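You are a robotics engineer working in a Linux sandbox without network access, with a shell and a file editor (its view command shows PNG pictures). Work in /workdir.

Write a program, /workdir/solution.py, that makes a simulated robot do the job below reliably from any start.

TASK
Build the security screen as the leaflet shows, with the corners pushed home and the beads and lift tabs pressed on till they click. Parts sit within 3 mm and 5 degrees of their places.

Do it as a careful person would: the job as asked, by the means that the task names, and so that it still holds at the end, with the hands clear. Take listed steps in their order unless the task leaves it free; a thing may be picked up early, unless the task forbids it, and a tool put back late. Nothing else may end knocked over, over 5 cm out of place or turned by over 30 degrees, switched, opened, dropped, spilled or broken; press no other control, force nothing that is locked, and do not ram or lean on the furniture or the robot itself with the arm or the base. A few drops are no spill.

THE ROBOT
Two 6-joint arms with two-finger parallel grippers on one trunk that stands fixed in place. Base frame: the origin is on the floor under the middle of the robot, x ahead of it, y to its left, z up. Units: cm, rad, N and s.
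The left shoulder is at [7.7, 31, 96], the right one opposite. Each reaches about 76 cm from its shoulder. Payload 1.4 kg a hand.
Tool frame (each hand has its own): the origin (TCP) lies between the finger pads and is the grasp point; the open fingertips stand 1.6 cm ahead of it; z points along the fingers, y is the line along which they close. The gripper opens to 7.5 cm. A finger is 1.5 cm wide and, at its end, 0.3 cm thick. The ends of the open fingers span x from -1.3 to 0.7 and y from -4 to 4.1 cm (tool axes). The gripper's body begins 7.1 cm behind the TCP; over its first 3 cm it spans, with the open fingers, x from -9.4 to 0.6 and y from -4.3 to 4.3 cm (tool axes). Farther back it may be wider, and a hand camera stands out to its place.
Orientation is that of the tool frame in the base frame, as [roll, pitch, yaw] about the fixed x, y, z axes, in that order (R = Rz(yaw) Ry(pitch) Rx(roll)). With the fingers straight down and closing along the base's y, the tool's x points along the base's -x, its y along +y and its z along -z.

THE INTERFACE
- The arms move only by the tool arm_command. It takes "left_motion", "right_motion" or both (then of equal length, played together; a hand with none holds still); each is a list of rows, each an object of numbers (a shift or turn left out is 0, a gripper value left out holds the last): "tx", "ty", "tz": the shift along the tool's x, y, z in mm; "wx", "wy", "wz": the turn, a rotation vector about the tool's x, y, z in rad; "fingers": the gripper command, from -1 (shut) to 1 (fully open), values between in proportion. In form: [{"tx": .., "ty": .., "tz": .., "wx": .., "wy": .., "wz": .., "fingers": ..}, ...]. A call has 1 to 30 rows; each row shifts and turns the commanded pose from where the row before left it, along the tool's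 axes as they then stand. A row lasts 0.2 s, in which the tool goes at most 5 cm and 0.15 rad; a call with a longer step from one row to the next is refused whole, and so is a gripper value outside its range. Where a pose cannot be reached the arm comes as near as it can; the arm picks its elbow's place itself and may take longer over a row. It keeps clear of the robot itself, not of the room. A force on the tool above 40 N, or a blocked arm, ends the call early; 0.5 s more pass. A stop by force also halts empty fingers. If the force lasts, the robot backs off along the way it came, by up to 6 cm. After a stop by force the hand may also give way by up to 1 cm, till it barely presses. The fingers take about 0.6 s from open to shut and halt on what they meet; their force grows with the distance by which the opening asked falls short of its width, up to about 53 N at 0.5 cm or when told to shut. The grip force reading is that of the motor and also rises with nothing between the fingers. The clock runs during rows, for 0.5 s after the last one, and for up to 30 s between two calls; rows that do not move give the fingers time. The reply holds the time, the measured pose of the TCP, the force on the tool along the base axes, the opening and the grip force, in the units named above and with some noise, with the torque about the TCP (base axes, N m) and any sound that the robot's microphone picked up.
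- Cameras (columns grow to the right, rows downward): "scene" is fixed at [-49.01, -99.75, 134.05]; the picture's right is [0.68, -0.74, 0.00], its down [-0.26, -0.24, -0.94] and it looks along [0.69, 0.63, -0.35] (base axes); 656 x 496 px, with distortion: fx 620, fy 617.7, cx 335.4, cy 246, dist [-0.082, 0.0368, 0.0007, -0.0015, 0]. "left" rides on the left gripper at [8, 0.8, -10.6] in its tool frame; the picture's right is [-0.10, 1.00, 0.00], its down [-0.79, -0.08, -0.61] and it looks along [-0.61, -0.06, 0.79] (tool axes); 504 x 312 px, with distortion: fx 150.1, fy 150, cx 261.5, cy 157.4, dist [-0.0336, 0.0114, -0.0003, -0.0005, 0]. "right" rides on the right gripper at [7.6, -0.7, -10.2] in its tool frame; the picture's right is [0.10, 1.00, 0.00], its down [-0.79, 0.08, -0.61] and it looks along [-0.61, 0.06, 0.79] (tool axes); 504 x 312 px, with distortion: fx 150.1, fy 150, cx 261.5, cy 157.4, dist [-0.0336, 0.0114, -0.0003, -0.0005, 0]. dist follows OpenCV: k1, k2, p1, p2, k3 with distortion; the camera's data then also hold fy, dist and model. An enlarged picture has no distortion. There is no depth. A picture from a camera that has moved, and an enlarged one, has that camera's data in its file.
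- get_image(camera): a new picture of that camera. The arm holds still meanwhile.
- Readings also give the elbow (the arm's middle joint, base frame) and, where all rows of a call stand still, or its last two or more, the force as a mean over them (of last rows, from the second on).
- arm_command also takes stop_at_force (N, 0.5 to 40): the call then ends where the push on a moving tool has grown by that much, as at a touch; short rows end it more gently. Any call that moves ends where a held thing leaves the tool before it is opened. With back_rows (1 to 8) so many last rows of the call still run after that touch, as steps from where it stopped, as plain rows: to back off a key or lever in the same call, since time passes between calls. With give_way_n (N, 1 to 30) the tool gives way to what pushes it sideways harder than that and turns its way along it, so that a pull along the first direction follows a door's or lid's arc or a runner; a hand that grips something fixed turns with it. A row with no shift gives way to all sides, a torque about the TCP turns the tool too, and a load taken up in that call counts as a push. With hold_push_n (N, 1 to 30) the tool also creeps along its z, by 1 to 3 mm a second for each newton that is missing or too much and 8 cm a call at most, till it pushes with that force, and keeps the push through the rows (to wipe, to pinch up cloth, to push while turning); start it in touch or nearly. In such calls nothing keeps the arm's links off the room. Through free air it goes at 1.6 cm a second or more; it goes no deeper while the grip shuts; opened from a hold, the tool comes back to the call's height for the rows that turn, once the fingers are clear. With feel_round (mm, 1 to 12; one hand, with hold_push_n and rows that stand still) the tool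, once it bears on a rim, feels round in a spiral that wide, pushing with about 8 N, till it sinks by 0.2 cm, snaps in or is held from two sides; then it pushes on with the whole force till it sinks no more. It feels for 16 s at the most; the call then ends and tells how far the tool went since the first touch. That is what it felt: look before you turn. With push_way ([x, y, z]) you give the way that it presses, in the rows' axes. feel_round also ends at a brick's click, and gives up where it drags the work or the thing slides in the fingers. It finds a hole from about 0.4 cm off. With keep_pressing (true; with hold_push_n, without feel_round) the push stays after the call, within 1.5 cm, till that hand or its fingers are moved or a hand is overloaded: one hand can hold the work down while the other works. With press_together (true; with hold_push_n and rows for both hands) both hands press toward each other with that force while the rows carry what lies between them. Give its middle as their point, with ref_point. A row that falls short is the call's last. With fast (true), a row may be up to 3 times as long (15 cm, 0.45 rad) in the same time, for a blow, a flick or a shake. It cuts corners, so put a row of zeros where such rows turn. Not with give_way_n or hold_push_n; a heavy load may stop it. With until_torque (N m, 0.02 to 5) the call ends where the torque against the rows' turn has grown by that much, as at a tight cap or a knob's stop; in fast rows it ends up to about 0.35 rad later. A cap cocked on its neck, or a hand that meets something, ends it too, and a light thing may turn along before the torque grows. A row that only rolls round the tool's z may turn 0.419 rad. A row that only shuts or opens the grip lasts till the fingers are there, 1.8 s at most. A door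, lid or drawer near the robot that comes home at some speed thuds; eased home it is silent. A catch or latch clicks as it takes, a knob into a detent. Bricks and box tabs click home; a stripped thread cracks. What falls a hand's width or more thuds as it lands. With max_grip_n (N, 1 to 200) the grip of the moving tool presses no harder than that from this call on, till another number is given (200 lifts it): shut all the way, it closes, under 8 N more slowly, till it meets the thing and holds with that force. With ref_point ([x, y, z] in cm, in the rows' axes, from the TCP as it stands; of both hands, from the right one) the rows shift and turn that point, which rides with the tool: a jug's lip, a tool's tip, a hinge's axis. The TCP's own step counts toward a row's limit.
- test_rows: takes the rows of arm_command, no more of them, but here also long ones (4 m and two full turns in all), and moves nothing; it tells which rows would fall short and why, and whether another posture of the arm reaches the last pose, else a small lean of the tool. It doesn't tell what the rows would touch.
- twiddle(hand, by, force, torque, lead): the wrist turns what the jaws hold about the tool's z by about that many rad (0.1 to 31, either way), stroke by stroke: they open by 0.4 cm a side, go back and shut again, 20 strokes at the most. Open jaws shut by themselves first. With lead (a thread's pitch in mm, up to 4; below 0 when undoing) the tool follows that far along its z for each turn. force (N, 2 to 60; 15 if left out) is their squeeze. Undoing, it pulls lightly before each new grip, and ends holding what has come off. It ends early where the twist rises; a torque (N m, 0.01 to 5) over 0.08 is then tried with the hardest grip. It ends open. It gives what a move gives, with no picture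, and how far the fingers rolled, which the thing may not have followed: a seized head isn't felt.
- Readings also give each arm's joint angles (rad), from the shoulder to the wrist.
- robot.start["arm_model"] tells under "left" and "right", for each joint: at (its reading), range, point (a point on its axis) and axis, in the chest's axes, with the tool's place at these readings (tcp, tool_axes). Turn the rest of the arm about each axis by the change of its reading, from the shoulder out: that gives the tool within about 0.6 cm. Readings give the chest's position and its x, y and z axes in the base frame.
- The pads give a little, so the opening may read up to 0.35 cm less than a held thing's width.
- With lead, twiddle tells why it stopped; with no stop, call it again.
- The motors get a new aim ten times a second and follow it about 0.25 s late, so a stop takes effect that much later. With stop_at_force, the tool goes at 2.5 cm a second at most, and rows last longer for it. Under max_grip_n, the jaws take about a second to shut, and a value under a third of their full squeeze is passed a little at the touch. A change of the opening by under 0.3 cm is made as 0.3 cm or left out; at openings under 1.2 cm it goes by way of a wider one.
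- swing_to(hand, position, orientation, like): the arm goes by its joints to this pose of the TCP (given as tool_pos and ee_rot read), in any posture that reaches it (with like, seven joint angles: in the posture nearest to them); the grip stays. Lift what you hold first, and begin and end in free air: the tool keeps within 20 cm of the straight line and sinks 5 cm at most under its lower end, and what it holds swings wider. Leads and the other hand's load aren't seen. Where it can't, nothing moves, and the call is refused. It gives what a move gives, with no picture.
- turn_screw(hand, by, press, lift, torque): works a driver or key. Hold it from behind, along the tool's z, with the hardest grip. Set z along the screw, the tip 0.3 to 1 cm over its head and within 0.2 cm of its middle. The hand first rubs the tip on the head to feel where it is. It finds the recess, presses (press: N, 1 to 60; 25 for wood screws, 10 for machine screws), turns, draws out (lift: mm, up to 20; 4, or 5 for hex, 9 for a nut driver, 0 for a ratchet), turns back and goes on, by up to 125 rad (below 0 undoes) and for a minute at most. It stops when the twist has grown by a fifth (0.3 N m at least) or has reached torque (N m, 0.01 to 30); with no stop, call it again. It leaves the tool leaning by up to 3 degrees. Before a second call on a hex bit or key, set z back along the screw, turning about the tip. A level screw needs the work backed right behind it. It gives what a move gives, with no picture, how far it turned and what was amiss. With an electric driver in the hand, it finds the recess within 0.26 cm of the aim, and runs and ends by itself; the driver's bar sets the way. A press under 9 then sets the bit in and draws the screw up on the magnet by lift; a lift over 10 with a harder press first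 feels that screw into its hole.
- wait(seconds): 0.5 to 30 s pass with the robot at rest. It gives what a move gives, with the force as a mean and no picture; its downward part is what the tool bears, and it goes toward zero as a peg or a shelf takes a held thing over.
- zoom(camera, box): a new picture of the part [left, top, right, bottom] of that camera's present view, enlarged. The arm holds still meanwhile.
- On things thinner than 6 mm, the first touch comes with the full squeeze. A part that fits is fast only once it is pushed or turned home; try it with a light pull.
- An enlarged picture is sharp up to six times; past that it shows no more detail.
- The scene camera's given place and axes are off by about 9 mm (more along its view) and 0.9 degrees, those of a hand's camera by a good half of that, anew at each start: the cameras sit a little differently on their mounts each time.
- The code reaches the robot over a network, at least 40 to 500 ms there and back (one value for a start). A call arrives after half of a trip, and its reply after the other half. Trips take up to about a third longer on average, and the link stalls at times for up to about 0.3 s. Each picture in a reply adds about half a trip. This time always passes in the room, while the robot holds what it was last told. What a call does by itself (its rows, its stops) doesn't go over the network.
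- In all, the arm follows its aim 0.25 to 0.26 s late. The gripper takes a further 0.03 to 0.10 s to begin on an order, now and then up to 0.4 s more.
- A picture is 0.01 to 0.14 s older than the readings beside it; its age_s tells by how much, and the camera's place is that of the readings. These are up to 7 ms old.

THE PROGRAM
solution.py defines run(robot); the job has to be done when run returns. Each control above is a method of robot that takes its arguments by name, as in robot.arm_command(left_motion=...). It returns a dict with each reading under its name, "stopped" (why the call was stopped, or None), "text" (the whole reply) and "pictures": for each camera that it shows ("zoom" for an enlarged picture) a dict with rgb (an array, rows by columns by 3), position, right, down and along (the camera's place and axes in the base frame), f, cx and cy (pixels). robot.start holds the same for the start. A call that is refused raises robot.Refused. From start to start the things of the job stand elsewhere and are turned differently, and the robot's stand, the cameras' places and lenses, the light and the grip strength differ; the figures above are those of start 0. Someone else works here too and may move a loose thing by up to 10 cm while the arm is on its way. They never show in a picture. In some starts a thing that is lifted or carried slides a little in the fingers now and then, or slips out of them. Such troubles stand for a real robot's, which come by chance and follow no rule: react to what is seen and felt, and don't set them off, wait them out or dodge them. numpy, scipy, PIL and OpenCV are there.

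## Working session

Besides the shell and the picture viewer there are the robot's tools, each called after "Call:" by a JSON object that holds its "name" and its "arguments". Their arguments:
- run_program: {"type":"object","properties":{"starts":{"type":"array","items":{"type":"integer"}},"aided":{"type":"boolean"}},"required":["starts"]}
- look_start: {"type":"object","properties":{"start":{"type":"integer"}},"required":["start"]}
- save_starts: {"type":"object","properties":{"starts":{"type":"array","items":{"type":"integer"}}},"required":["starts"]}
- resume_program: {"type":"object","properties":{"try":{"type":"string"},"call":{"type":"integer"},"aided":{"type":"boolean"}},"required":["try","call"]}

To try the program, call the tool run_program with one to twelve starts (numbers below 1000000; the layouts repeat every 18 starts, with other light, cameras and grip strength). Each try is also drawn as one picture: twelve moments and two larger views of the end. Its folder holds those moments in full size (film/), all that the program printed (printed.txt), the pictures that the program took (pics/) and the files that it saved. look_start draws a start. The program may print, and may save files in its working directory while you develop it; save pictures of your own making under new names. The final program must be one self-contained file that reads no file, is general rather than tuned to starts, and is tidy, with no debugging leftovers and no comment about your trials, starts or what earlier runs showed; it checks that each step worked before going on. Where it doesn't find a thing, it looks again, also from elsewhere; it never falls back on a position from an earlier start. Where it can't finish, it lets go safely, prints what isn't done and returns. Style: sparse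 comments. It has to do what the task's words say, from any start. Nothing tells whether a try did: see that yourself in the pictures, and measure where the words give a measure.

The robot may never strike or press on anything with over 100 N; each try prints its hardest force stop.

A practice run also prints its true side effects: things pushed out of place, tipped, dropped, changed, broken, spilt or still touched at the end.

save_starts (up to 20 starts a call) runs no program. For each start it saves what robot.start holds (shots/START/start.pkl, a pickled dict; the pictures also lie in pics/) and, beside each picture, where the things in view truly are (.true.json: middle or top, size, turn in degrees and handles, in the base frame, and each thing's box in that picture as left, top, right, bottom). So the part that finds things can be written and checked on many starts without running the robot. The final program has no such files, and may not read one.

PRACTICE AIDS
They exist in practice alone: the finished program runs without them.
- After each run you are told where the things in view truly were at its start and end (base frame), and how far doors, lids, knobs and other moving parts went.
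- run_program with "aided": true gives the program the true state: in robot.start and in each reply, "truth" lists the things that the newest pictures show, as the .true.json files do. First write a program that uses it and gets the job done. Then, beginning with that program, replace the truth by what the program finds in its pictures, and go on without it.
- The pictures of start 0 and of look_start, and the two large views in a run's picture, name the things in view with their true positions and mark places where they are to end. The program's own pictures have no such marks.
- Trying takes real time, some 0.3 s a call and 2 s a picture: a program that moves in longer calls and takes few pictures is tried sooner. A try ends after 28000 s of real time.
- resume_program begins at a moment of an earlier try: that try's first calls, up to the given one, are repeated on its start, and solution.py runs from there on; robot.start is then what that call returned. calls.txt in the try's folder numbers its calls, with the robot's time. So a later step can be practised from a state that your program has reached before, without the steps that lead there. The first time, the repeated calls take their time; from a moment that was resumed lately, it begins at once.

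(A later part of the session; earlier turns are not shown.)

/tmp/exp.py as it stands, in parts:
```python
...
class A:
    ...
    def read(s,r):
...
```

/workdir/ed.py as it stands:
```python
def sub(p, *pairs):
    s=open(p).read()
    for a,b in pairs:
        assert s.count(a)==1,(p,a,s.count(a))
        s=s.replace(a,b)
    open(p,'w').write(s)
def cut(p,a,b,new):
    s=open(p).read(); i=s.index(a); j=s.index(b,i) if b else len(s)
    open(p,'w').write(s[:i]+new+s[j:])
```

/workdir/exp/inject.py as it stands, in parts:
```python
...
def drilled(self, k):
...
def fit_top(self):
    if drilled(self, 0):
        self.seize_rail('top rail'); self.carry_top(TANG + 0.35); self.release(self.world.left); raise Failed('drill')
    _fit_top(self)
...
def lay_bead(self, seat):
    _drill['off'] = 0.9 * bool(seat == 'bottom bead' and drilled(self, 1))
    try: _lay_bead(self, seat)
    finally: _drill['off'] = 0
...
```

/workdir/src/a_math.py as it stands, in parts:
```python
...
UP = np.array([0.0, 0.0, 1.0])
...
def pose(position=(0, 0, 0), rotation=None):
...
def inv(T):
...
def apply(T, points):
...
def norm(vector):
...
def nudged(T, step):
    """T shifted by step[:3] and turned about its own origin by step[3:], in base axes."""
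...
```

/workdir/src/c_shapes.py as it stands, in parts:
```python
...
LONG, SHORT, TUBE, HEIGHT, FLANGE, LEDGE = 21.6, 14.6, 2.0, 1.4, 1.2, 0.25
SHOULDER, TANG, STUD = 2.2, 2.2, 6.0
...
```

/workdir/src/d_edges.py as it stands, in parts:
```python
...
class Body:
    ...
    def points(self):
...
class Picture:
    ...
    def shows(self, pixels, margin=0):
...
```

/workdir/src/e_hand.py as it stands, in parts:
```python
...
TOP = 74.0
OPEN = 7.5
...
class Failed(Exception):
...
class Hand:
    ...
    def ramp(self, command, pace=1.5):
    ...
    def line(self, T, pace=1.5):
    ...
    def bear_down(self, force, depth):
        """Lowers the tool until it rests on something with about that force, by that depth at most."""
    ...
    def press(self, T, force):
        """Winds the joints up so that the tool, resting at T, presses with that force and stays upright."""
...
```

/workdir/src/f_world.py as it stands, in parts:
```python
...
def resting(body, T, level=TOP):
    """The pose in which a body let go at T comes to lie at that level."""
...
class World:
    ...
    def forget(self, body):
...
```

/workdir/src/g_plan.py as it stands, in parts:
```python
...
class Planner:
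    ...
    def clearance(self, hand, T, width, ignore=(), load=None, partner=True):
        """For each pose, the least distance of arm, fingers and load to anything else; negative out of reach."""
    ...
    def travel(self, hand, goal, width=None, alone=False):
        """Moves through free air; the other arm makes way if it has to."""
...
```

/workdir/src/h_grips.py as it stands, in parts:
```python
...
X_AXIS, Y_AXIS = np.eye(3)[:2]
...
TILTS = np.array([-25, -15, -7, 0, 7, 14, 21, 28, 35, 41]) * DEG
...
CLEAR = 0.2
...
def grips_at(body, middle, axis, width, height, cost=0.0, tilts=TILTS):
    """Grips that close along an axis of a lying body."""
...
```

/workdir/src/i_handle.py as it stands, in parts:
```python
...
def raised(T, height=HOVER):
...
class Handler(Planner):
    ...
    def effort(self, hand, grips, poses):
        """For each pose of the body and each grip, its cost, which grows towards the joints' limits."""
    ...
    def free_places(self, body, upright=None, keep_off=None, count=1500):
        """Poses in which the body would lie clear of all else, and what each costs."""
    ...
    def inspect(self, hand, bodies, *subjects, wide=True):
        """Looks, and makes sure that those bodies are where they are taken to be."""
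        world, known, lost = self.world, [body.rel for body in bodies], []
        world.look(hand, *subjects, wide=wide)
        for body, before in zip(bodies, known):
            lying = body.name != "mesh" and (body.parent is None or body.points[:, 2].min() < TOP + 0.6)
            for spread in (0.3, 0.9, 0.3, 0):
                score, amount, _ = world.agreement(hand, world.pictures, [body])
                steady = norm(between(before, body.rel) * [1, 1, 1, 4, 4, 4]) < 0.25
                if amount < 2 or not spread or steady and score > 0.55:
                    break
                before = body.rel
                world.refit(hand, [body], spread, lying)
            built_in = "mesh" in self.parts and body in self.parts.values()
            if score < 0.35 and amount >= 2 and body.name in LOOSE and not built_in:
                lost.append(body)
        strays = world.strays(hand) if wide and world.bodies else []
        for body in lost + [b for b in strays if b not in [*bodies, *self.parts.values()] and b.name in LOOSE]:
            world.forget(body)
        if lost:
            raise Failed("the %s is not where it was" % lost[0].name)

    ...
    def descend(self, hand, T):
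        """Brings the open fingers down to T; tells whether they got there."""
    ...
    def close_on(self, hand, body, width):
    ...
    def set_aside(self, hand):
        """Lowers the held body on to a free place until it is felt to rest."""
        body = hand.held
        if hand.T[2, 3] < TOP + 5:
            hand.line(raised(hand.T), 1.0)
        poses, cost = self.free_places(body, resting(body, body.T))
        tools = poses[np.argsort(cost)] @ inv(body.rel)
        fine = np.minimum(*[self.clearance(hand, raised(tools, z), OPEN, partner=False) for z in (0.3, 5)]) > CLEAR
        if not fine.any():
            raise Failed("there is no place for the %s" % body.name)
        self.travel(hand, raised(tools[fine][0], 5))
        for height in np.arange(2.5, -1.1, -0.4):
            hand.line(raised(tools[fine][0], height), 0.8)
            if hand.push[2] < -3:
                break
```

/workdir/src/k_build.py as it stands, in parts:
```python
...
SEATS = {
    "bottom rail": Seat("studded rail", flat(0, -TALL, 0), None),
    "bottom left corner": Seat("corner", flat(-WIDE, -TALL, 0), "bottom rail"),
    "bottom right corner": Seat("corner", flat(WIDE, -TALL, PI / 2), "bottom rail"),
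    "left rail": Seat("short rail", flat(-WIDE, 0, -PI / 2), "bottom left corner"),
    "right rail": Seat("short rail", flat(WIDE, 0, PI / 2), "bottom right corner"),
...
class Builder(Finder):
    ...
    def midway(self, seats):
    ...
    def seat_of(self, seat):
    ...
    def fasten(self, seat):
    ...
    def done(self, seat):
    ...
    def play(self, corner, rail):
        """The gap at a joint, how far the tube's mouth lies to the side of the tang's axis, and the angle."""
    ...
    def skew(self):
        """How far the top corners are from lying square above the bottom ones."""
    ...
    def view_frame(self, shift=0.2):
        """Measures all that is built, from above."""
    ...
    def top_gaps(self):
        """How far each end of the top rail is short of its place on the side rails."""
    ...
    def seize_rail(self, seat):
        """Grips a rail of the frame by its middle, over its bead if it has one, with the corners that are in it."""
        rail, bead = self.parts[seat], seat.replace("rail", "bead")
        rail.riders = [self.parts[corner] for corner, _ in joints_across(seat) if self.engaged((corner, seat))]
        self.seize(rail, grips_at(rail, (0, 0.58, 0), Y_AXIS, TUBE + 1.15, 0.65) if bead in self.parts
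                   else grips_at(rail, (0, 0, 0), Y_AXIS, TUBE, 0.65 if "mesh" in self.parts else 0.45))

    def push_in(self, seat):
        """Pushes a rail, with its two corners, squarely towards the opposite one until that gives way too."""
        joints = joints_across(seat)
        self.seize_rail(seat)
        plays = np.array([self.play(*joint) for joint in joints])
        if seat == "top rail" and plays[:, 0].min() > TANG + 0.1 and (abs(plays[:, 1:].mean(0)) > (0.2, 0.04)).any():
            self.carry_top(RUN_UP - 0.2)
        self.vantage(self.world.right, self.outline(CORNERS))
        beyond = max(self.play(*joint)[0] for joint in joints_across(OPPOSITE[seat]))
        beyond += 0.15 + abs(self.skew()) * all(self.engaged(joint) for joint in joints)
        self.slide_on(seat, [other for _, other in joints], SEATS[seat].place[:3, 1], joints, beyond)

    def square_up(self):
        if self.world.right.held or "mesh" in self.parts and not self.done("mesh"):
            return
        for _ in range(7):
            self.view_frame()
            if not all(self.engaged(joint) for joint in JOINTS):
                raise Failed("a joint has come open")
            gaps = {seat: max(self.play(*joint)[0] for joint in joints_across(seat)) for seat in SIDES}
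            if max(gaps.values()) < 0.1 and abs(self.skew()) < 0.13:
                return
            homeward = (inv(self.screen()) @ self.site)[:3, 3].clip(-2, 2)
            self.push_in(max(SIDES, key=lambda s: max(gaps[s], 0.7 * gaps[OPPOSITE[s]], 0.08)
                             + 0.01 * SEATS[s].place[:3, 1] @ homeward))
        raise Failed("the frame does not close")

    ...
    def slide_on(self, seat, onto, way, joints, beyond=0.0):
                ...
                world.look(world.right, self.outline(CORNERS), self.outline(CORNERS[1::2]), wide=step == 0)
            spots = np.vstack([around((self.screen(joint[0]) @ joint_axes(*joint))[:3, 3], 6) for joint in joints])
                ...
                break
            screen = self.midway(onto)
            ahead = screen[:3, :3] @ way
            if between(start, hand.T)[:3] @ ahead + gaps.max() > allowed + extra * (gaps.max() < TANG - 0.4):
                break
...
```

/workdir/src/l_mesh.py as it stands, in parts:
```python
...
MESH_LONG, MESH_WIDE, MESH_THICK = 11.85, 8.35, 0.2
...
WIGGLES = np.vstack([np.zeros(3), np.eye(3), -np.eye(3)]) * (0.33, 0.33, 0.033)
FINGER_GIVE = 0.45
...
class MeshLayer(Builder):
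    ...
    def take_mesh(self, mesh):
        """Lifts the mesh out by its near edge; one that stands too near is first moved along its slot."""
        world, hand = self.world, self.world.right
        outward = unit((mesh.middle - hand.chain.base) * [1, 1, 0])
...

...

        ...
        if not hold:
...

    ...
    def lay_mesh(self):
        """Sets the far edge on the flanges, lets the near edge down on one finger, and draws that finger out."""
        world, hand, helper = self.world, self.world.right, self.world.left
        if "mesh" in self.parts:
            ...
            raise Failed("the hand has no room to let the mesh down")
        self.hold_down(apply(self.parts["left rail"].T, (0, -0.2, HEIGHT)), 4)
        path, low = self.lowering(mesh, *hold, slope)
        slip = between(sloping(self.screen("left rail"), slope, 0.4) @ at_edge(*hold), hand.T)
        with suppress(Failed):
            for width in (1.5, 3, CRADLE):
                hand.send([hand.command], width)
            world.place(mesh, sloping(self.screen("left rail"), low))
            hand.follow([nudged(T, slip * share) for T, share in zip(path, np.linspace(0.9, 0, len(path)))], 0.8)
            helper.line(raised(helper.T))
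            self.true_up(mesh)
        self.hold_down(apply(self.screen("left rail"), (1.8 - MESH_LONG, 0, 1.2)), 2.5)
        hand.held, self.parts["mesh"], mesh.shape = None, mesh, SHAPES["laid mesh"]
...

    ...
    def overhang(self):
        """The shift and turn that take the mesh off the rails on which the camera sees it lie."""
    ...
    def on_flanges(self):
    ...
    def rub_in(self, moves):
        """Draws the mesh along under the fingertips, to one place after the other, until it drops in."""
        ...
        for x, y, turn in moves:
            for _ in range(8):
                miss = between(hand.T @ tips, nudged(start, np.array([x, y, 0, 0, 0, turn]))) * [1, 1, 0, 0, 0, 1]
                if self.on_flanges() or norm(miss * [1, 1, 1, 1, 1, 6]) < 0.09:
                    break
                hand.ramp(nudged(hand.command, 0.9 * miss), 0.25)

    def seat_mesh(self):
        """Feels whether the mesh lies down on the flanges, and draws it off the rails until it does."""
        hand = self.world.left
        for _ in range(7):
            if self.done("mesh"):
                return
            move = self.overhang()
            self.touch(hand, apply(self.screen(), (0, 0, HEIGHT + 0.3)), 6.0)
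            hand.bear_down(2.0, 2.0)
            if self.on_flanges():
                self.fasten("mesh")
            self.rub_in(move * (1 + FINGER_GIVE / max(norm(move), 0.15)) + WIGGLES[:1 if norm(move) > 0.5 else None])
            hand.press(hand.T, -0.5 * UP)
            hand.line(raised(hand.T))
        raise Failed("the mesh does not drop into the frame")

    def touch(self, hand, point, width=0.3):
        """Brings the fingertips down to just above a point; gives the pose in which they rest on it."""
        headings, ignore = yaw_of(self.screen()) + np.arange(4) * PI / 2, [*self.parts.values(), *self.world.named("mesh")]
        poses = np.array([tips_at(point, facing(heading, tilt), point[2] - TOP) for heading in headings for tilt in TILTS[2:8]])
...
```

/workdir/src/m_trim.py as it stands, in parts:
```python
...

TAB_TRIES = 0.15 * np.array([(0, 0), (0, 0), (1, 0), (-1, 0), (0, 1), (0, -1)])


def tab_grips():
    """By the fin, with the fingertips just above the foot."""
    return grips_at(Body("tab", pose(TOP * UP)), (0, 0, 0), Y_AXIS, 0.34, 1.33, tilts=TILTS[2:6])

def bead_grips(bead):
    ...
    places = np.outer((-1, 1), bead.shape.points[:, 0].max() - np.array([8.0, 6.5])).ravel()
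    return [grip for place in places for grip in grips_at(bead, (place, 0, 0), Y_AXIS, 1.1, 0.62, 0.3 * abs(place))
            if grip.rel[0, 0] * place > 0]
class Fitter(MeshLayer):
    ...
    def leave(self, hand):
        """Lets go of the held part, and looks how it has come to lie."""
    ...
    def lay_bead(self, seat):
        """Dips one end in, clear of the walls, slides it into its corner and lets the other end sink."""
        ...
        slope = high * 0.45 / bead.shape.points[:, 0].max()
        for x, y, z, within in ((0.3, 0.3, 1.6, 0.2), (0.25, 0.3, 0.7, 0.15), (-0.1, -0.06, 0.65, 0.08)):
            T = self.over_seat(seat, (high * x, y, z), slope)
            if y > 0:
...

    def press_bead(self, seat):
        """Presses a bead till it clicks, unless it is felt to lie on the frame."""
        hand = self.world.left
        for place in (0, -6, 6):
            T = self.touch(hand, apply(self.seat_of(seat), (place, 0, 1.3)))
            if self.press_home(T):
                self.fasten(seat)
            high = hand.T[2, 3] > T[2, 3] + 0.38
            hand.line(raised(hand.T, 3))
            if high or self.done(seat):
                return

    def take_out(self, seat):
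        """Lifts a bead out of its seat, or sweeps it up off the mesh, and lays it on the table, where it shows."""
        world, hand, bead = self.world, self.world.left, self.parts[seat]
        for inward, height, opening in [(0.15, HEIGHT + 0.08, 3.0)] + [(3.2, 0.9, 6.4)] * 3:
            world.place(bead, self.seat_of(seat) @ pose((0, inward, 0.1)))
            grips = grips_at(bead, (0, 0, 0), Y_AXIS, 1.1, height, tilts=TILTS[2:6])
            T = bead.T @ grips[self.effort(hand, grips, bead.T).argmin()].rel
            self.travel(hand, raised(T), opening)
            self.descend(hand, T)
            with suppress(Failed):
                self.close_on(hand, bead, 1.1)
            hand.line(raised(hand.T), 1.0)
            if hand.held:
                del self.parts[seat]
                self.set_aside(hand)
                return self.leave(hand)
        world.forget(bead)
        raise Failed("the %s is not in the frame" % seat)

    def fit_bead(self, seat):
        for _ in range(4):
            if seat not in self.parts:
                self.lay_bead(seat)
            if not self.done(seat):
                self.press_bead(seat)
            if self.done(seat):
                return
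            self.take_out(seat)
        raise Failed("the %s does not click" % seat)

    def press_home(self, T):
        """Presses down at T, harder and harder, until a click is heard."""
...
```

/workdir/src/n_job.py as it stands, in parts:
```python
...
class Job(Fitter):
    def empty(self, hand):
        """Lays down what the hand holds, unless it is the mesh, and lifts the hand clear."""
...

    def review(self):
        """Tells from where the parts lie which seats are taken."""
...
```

```bash
cd /workdir && cat > /tmp/e.py <<'E'
exec(open('ed.py').read())
sub('src/k_build.py',
 ('TUBE + 1.15, 0.65)', 'TUBE + 1.15, 0.85)'),
 ('0.65 if "mesh" in self.parts else 0.45', '0.85 if "mesh" in self.parts else 0.45'),
 ('''        plays = np.array([self.play(*joint) for joint in joints])
        if seat == "top rail" and plays[:, 0].min() > TANG + 0.1 and (abs(plays[:, 1:].mean(0)) > (0.2, 0.04)).any():
''', '''        if seat == "top rail" and self.top_gaps().min() > TANG - 0.1:
'''),
 ('def square_up(self):', 'def square_up(self, within=0.1):'),
 ('if max(gaps.values()) < 0.1 and abs(self.skew()) < 0.13:', 'if max(gaps.values()) < within and abs(self.skew()) < 1.3 * within:'),
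 ('''            screen = self.midway(onto)
            ahead''', '''            if gaps.min() > TANG and np.ptp(plays[:, 1]) > 0.55 and step > 1:
                break
            screen = self.midway(onto)
            ahead'''))
sub('src/i_handle.py',
 ('''            world.forget(body)
        if lost:''', '''            if not isinstance(body.parent, Hand):
                world.forget(body)
        if lost:'''),
 ('''        poses, cost = self.free_places(body, resting(body, body.T))
        tools = poses[np.argsort(cost)] @ inv(body.rel)
        fine = np.minimum(*[self.clearance(hand, raised(tools, z), OPEN, partner=False) for z in (0.3, 5)]) > CLEAR
        if not fine.any():
''', '''        for base in (resting(body, body.T), raised(body.T, TOP - body.points[:, 2].min())):
            poses, cost = self.free_places(body, base)
            tools = poses[np.argsort(cost)] @ inv(body.rel)
            fine = np.minimum(*[self.clearance(hand, raised(tools, z), hand.width + 1.5, partner=False) for z in (0.3, 5)]) > CLEAR
            if fine.any():
                break
        else:
'''))
sub('src/l_mesh.py',
 ('HEIGHT)), 4)\n', 'HEIGHT)), 5)\n'),
 ('''            helper.line(raised(helper.T))
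            self.true_up''', '''            self.let_up()
            self.true_up'''),
 ('(1.8 - MESH_LONG, 0, 1.2)), 2.5)', '(1.8 - MESH_LONG, 0, 1.2)), 8)'),
 ('''        helper.line(raised(helper.T))
        hand.line(raised(hand.T, 4))''', '''        self.let_up()
        hand.line(raised(hand.T, 4))'''),
 ('world, hand, helper = self.world, self.world.right, self.world.left', 'world, hand = self.world, self.world.right'),
 ('''        with suppress(Failed):
            self.touch(self.world.left, point)
            self.world.left.bear_down(force, 1.2)
''', '''        hand = self.world.left
        with suppress(Failed):
            self.touch(hand, point)
            hand.bear_down(2.0, 1.2)
            hand.press(hand.T, -force * UP)

    def let_up(self):
        hand = self.world.left
        hand.press(hand.T, -0.5 * UP)
        hand.line(raised(hand.T))
'''),
 ('''            for _ in range(8):
                miss = between''', '''            for _ in range(12):
                miss = between'''),
 ('hand.ramp(nudged(hand.command, 0.9 * miss), 0.25)', 'hand.ramp(nudged(hand.command, miss * min(0.9, 0.6 / norm(miss))), 0.25)'))
cut('src/l_mesh.py', '        for _ in range(7):\n            if self.done("mesh")', '    def touch(', '''        if self.done("mesh"):
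            return
        for attempt in range(10):
            move = self.overhang()
            self.touch(hand, apply(self.screen(), (0, 0, HEIGHT + 0.3)), 6.0)
            hand.bear_down(2.0 + min(attempt, 3) / 2, 2.0)
            if self.on_flanges():
                self.fasten("mesh")
                return self.let_up()
            stroke = move * (1 + min(attempt, 4) / 4 + FINGER_GIVE / max(norm(move), 0.15))
            self.rub_in(stroke + WIGGLES[:1 if norm(move) > 0.5 else None])
            self.let_up()
        raise Failed("the mesh does not drop into the frame")

''')
sub('src/m_trim.py',
 ('1.1, 0.62, 0.3 * abs(place))', '1.1, 0.7, 0.3 * abs(place))'),
 ('''        for x, y, z, within in ((0.3, 0.3, 1.6, 0.2), (0.25, 0.3, 0.7, 0.15), (-0.1, -0.06, 0.65, 0.08)):
''', '''        home = -0.1 if bead.name == "short bead" else 0.05
        for x, y, z, within in ((0.3, 0.3, 1.6, 0.2), (0.25, 0.3, 0.85, 0.15), (home, -0.06, 0.78, 0.08)):
'''))
cut('src/m_trim.py', '    def press_bead(', '    def press_home(', '''    def press_bead(self, seat):
        """Presses a bead till it clicks; tells whether it is felt to lie down in the frame."""
        hand = self.world.left
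        for place in (0, -6, 6):
            T = self.touch(hand, apply(self.seat_of(seat), (place, 0, 1.3)))
            if self.press_home(T):
                self.fasten(seat)
            down = hand.T[2, 3] < T[2, 3] + 0.38
            hand.line(raised(hand.T, 3))
            if self.done(seat) or not down:
                break
        return down

    def take_out(self, seat):
        """Lifts a bead out of its seat, or sweeps it up off the mesh, and lays it on the table, where it shows."""
        world, hand, bead = self.world, self.world.left, self.parts[seat]
        for inward, height, opening in SWEEPS:
            world.place(bead, self.seat_of(seat) @ pose((0, inward, 0.1)))
            grips = grips_at(bead, (0, 0, 0), Y_AXIS, 1.1, height, tilts=TILTS[2:6])
            T = bead.T @ grips[self.effort(hand, grips, bead.T).argmin()].rel
            self.travel(hand, raised(T), opening)
            self.descend(hand, T)
            with suppress(Failed):
                self.close_on(hand, bead, 1.1)
                hand.line(raised(hand.T), 0.6)
            if hand.held and hand.width > hand.grip_width - 0.3:
                del self.parts[seat]
                self.set_aside(hand)
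                return self.leave(hand)
            hand.held = None
            hand.line(raised(T), 1.0)
        world.place(bead, self.seat_of(seat))
        world.forget(bead)
        raise Failed("the %s is not in the frame" % seat)

    def fit_bead(self, seat):
        """A bead that lies in the frame and doesn't click is drawn to its rail; failing that, it is laid anew."""
        if self.done(seat):
            return
        for _ in range(4):
            if seat not in self.parts:
                self.square_up(0.2)
                self.lay_bead(seat)
            if self.press_bead(seat) and not self.done(seat):
                with suppress(Failed):
                    self.view_frame()
                    self.push_in(SEATS[seat].anchor)
                self.empty(self.world.left)
                self.press_bead(seat)
            if self.done(seat):
                return
            self.take_out(seat)
        raise Failed("the %s does not click" % seat)

''')
sub('src/m_trim.py', ('''

def tab_grips''', '''
# Where the fingers feel for a stray bead: how far inside its seat, how high, and how wide open.
SWEEPS = [(0.15, HEIGHT + 0.08, 3.0), (0.15, HEIGHT, 3.0)] + [(3.2, 0.9, 6.4)] * 3


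def tab_grips'''), ('(0, -1)])\n\n#', '(0, -1)])\n#'))
s=open('src/n_job.py').read()
a=s.index('    def empty('); b=s.index('    def review(')
open('src/i_handle.py','a').write('\n'+s[a:b].rstrip()+'\n')
open('src/n_job.py','w').write(s[:a]+s[b:])
E
python3 /tmp/e.py && sed -n 1,10p src/m_trim.py && cat exp/steps.py exp/trace.py | cut -c1-200
```

```text
# ---------------------------------------------------------------- beads and tabs

TAB_TRIES = 0.15 * np.array([(0, 0), (0, 0), (1, 0), (-1, 0), (0, 1), (0, -1)])
# Where the fingers feel for a stray bead: how far inside its seat, how high, and how wide open.
SWEEPS = [(0.15, HEIGHT + 0.08, 3.0), (0.15, HEIGHT, 3.0)] + [(3.2, 0.9, 6.4)] * 3


def tab_grips():

class Enough(Exception): pass
_perform, _run = Job.perform, run
def perform(self, step, *seat):
    n = Rec.n; i = self.steps().index((step, *seat)); robot = self.world.robot
    if Rec.n > 2400 or time.process_time() > 2500 or _S['fails'] > 8: raise Enough()
    if not _S.get('found'):
        self.find_missing(); _S['found'] = 1; checkpoint('found', self, robot)
        robot.get_image(camera='scene'); tell_truth(robot, *self.world.bodies)
    log('=== STEP', i, step.__name__, seat, 'cpu %.0f' % time.process_time())
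    try: _perform(self, step, *seat)
    except Failed as e:
        log('FAILED', i, e); _S['fails'] += 1; checkpoint('fail', self, robot); raise
    except Exception:
        log(traceback.format_exc()); checkpoint('crash', self, robot); raise
    if Rec.n > n: report(self); checkpoint('s%d' % (i + 1), self, robot)
Job.perform = perform
_S = {'fails': 0}
def run(robot):
    try: _run(Rec(robot)); log('END cpu %.0f' % time.process_time())
    except Enough: print('enough')
    except Exception: log(traceback.format_exc()); print(traceback.format_exc()[-300:])

import functools
def _fmt(a):
    if isinstance(a, Body): return '<%s %s>' % (a.name, a.middle[:2].round(1))
    if isinstance(a, Hand): return a.side
    if isinstance(a, Grip): return 'grip(w%.1f c%.1f at %s tilt %.0f)' % (a.width, a.cost, a.rel[:3, 3].round(1), np.arcsin(-a.rel[2, 0]) / DEG)
    if isinstance(a, np.ndarray): return 'T(%s yaw %.0f)' % (a[:3, 3].round(1), yaw_of(a) / DEG) if a.shape == (4, 4) else str(a) if a.size < 7 else '..'
    if isinstance(a, (list, tuple)): return '[%s]' % ','.join(map(_fmt, a)) if len(a) < 4 else '[..%d]' % len(a)
    if isinstance(a, float): return '%.2f' % a
    return str(a)
def traced(cls, *names):
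    for n in names:
        def wrap_(f, n=n):
            @functools.wraps(f)
            def g(self, *a, **k):
                log(n, *map(_fmt, a)); return f(self, *a, **k)
            return g
        if hasattr(cls, n): setattr(cls, n, wrap_(getattr(cls, n)))
def after(cls, n):
    def deco(h):
        f = getattr(cls, n)
        def g(self, *a, **k):
            r = f(self, *a, **k); h(self, r, *a, **k); return r
        setattr(cls, n, g)
    return deco
D6 = np.array([1, 1, 1, 57.3, 57.3, 57.3])
traced(Job, 'vantage', 'touch', 'push_in', 'pick', 'put', 'relay', 'slide_on', 'hover', 'rake', 'recover', 'stand_up', 'take_out', 'set_aside')
_fit = World.fit
def fit(self, hand, pictures, *a, **k):
    before = {b: b.T for b in self.bodies}; T = hand.T
    r = _fit(self, hand, pictures, *a, **k)
    if not a and not k:
        log('   fit', hand.side, between(T, hand.T) * D6, *['%s %s' % (b.name, between(t, b.T) * D6) for b, t in before.items() if norm(between(t, b.T) * [1, 1, 1, 6, 6, 6]) > 0.1])
        if not globals().get('OFFLINE'): snap(self, hand, hand.side[0])
    return r
World.fit = fit
@after(World, 'agreement')
def _(self, r, hand, pictures, bodies, *a, **k):
    if sys._getframe(2).f_code.co_name == 'inspect': log('   agree', bodies[0].name, '%.2f %.0f' % r[:2])
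@after(Hand, 'settle')
def _(self, r, T, *a, **k): log('   settle', between(T, self.T) * D6, 'push', self.push)
@after(Hand, 'press')
def _(self, r, T, force, *a, **k):
    L = sys._getframe(2).f_locals
    log('   press %.1f' % norm(force), 'off', between(L.get('T', T), self.T) * D6, 'push', self.push, 'w %.2f' % self.width)
@after(Hand, 'ramp')
def _(self, r, *a, **k):
    F = sys._getframe(2)
    if F.f_code.co_name == 'slide_on':
        L = F.f_locals
        log('   slide plays', (L['plays'] * [1, 1, 57.3]).ravel(), 'moved %.2f wig %d stride %.2f' % (L['moved'], L['wiggle'], L['stride']), 'err', between(L['aim'], self.T) * D6, 'push', self.push)
def report(b):
    for j in JOINTS:
        if j[0] in b.parts and j[1] in b.parts: log('   joint', j, b.play(*j) * [1, 1, 57.3])
    tell_truth(b.world.robot, *b.parts.values())
@after(Builder, 'view_frame')
def _(self, r, *a): log('   view gaps', np.array([self.play(*j)[0] for j in JOINTS if set(j) <= set(self.parts)]), 'skew %.2f' % self.skew() if len(self.parts) > 7 else '', [self.play(*j)[1].round(2) 
@after(Hand, 'bear_down')
def _(self, r, *a): log('   bear', apply(self.T, (0, 0, TIP)), 'push', self.push)
@after(MeshLayer, 'overhang')
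def _(self, r, *a): log('   overhang', r * [1, 1, 57.3], np.array(_cov[-8:])); tell_truth(self.world.robot, self.parts['mesh'])
_cov = []
@after(MeshLayer, 'covered')
def _(self, r, *a): _cov.append(r)
@after(MeshLayer, 'rub_in')
def _(self, r, *a): log('   rubbed', apply(self.world.left.T, (0, 0, TIP)), 'push', self.world.left.push)
@after(MeshLayer, 'first_workable')
def _(self, r, mesh, plans): log('   mesh plan', np.array(r[1] or (0, 0, 0)) * [1, 1, 57.3], 'slope', (r[2] or 0) / DEG, 'cost %.1f' % r[0])
@after(MeshLayer, 'watch_mesh')
def _(self, r, mesh, *a): log('   mesh miss', self.mesh_miss(mesh).ravel(), 'edge z', apply(mesh.T, [(-11.85, -8.35, 0), (-11.85, 8.35, 0), (11.85, 0, 0)])[:, 2]); tell_truth(self.world.robot, mesh)
traced(World, 'forget')
_ident = Finder.identify
def identify(self, hand, picture, options):
    n = len(self.world.bodies); _ident(self, hand, picture, options)
    log('   identify', sorted({o[0] for o in options}), options[0][1][:2, 3], '->', _fmt(self.world.bodies[n:]))
    if not globals().get('OFFLINE'): cv2.imwrite('ov/%04d_id.jpg' % Rec.n, overlay(picture, hand.camera, self.world.bodies, self.world.screens(hand), 1))
Finder.identify = identify
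os.makedirs('ov', exist_ok=True)
```

```bash
cd /workdir && cat > /tmp/e.py <<'E'
exec(open('ed.py').read())
sub('src/m_trim.py', ('''            with suppress(Failed):
                self.close_on(hand, bead, 1.1)
                hand.line(raised(hand.T), 0.6)
            if hand.held and hand.width > hand.grip_width - 0.3:
''', '''            lifted = False
            with suppress(Failed):
                self.close_on(hand, bead, 1.1)
                hand.line(raised(hand.T), 0.6)
                lifted = hand.width > hand.grip_width - 0.3
            if lifted:
'''))
sub('exp/inject.py', ('if drilled(self, 0):', 'if drilled(self, 9):'), ("0.9 * bool", "0.55 * bool"))
E
python3 /tmp/e.py && cat tools/m3 && ./build.sh harness.py exp/trace.py exp/inject.py exp/steps.py && timeout 560 tools/m3 029_start60 029_start56 029_start66 029_start62 2>&1 | tail -20 | cut -c1-250
```

```text
#!/bin/bash
cd /workdir; a=(); b=(); i=0; for r in "$@"; do if ((i++%2)); then a+=($r); else b+=($r); fi; done
(timeout 570 python3 tools/m3.py "${a[@]}" 2>&1 | tail -14 > /tmp/o1 &  timeout 570 python3 tools/m3.py "${b[@]}" 2>&1 | tail -14 > /tmp/o2; wait); cat /tmp/o1 /tmp/o2 | sed -E 's/ +/ /g; s/could not be gripped where it lay/RAKE/g' | cut -c1-330
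029_start56 [35. 2.] [-4. -1. 56.] 33 cost 5.6; [-1. -1. 32.] 18 cost 3.5; [-1. -1. 32.] 18 cost 3.5; [-1. -1. 32.] 21 cost 0.0; => step 22 t 945 cpu 8 relays 4 standups 2
029_start62 [40. -8.] | F 5 the top rail RAKE [-1. -1. 16.] 18 cost 3.5; [-1. -1. 16.] 18 cost 3.5; [-1. -1. 16.] 18 cost 0.0; => step 22 t 1059 cpu 10 relays 9 standups 2
029_start60 [35. -8.] | F 5 the top rail RAKE [-1. -1. 16.] 18 cost 3.1; [-1. -1. 16.] 18 cost 3.1; [-1. -1. 16.] 18 cost 0.0; => step 22 t 1177 cpu 12 relays 12 standups 3
029_start66 [35. 7.] [0. 0. 0.] 0 cost inf; [-7. -1. 24.] 24 cost 4.6; [-1. -1. 24.] 18 cost 4.6; [-1. -1. 24.] 18 cost 0.0; => step 22 t 1033 cpu 9 relays 8 standups 2
```

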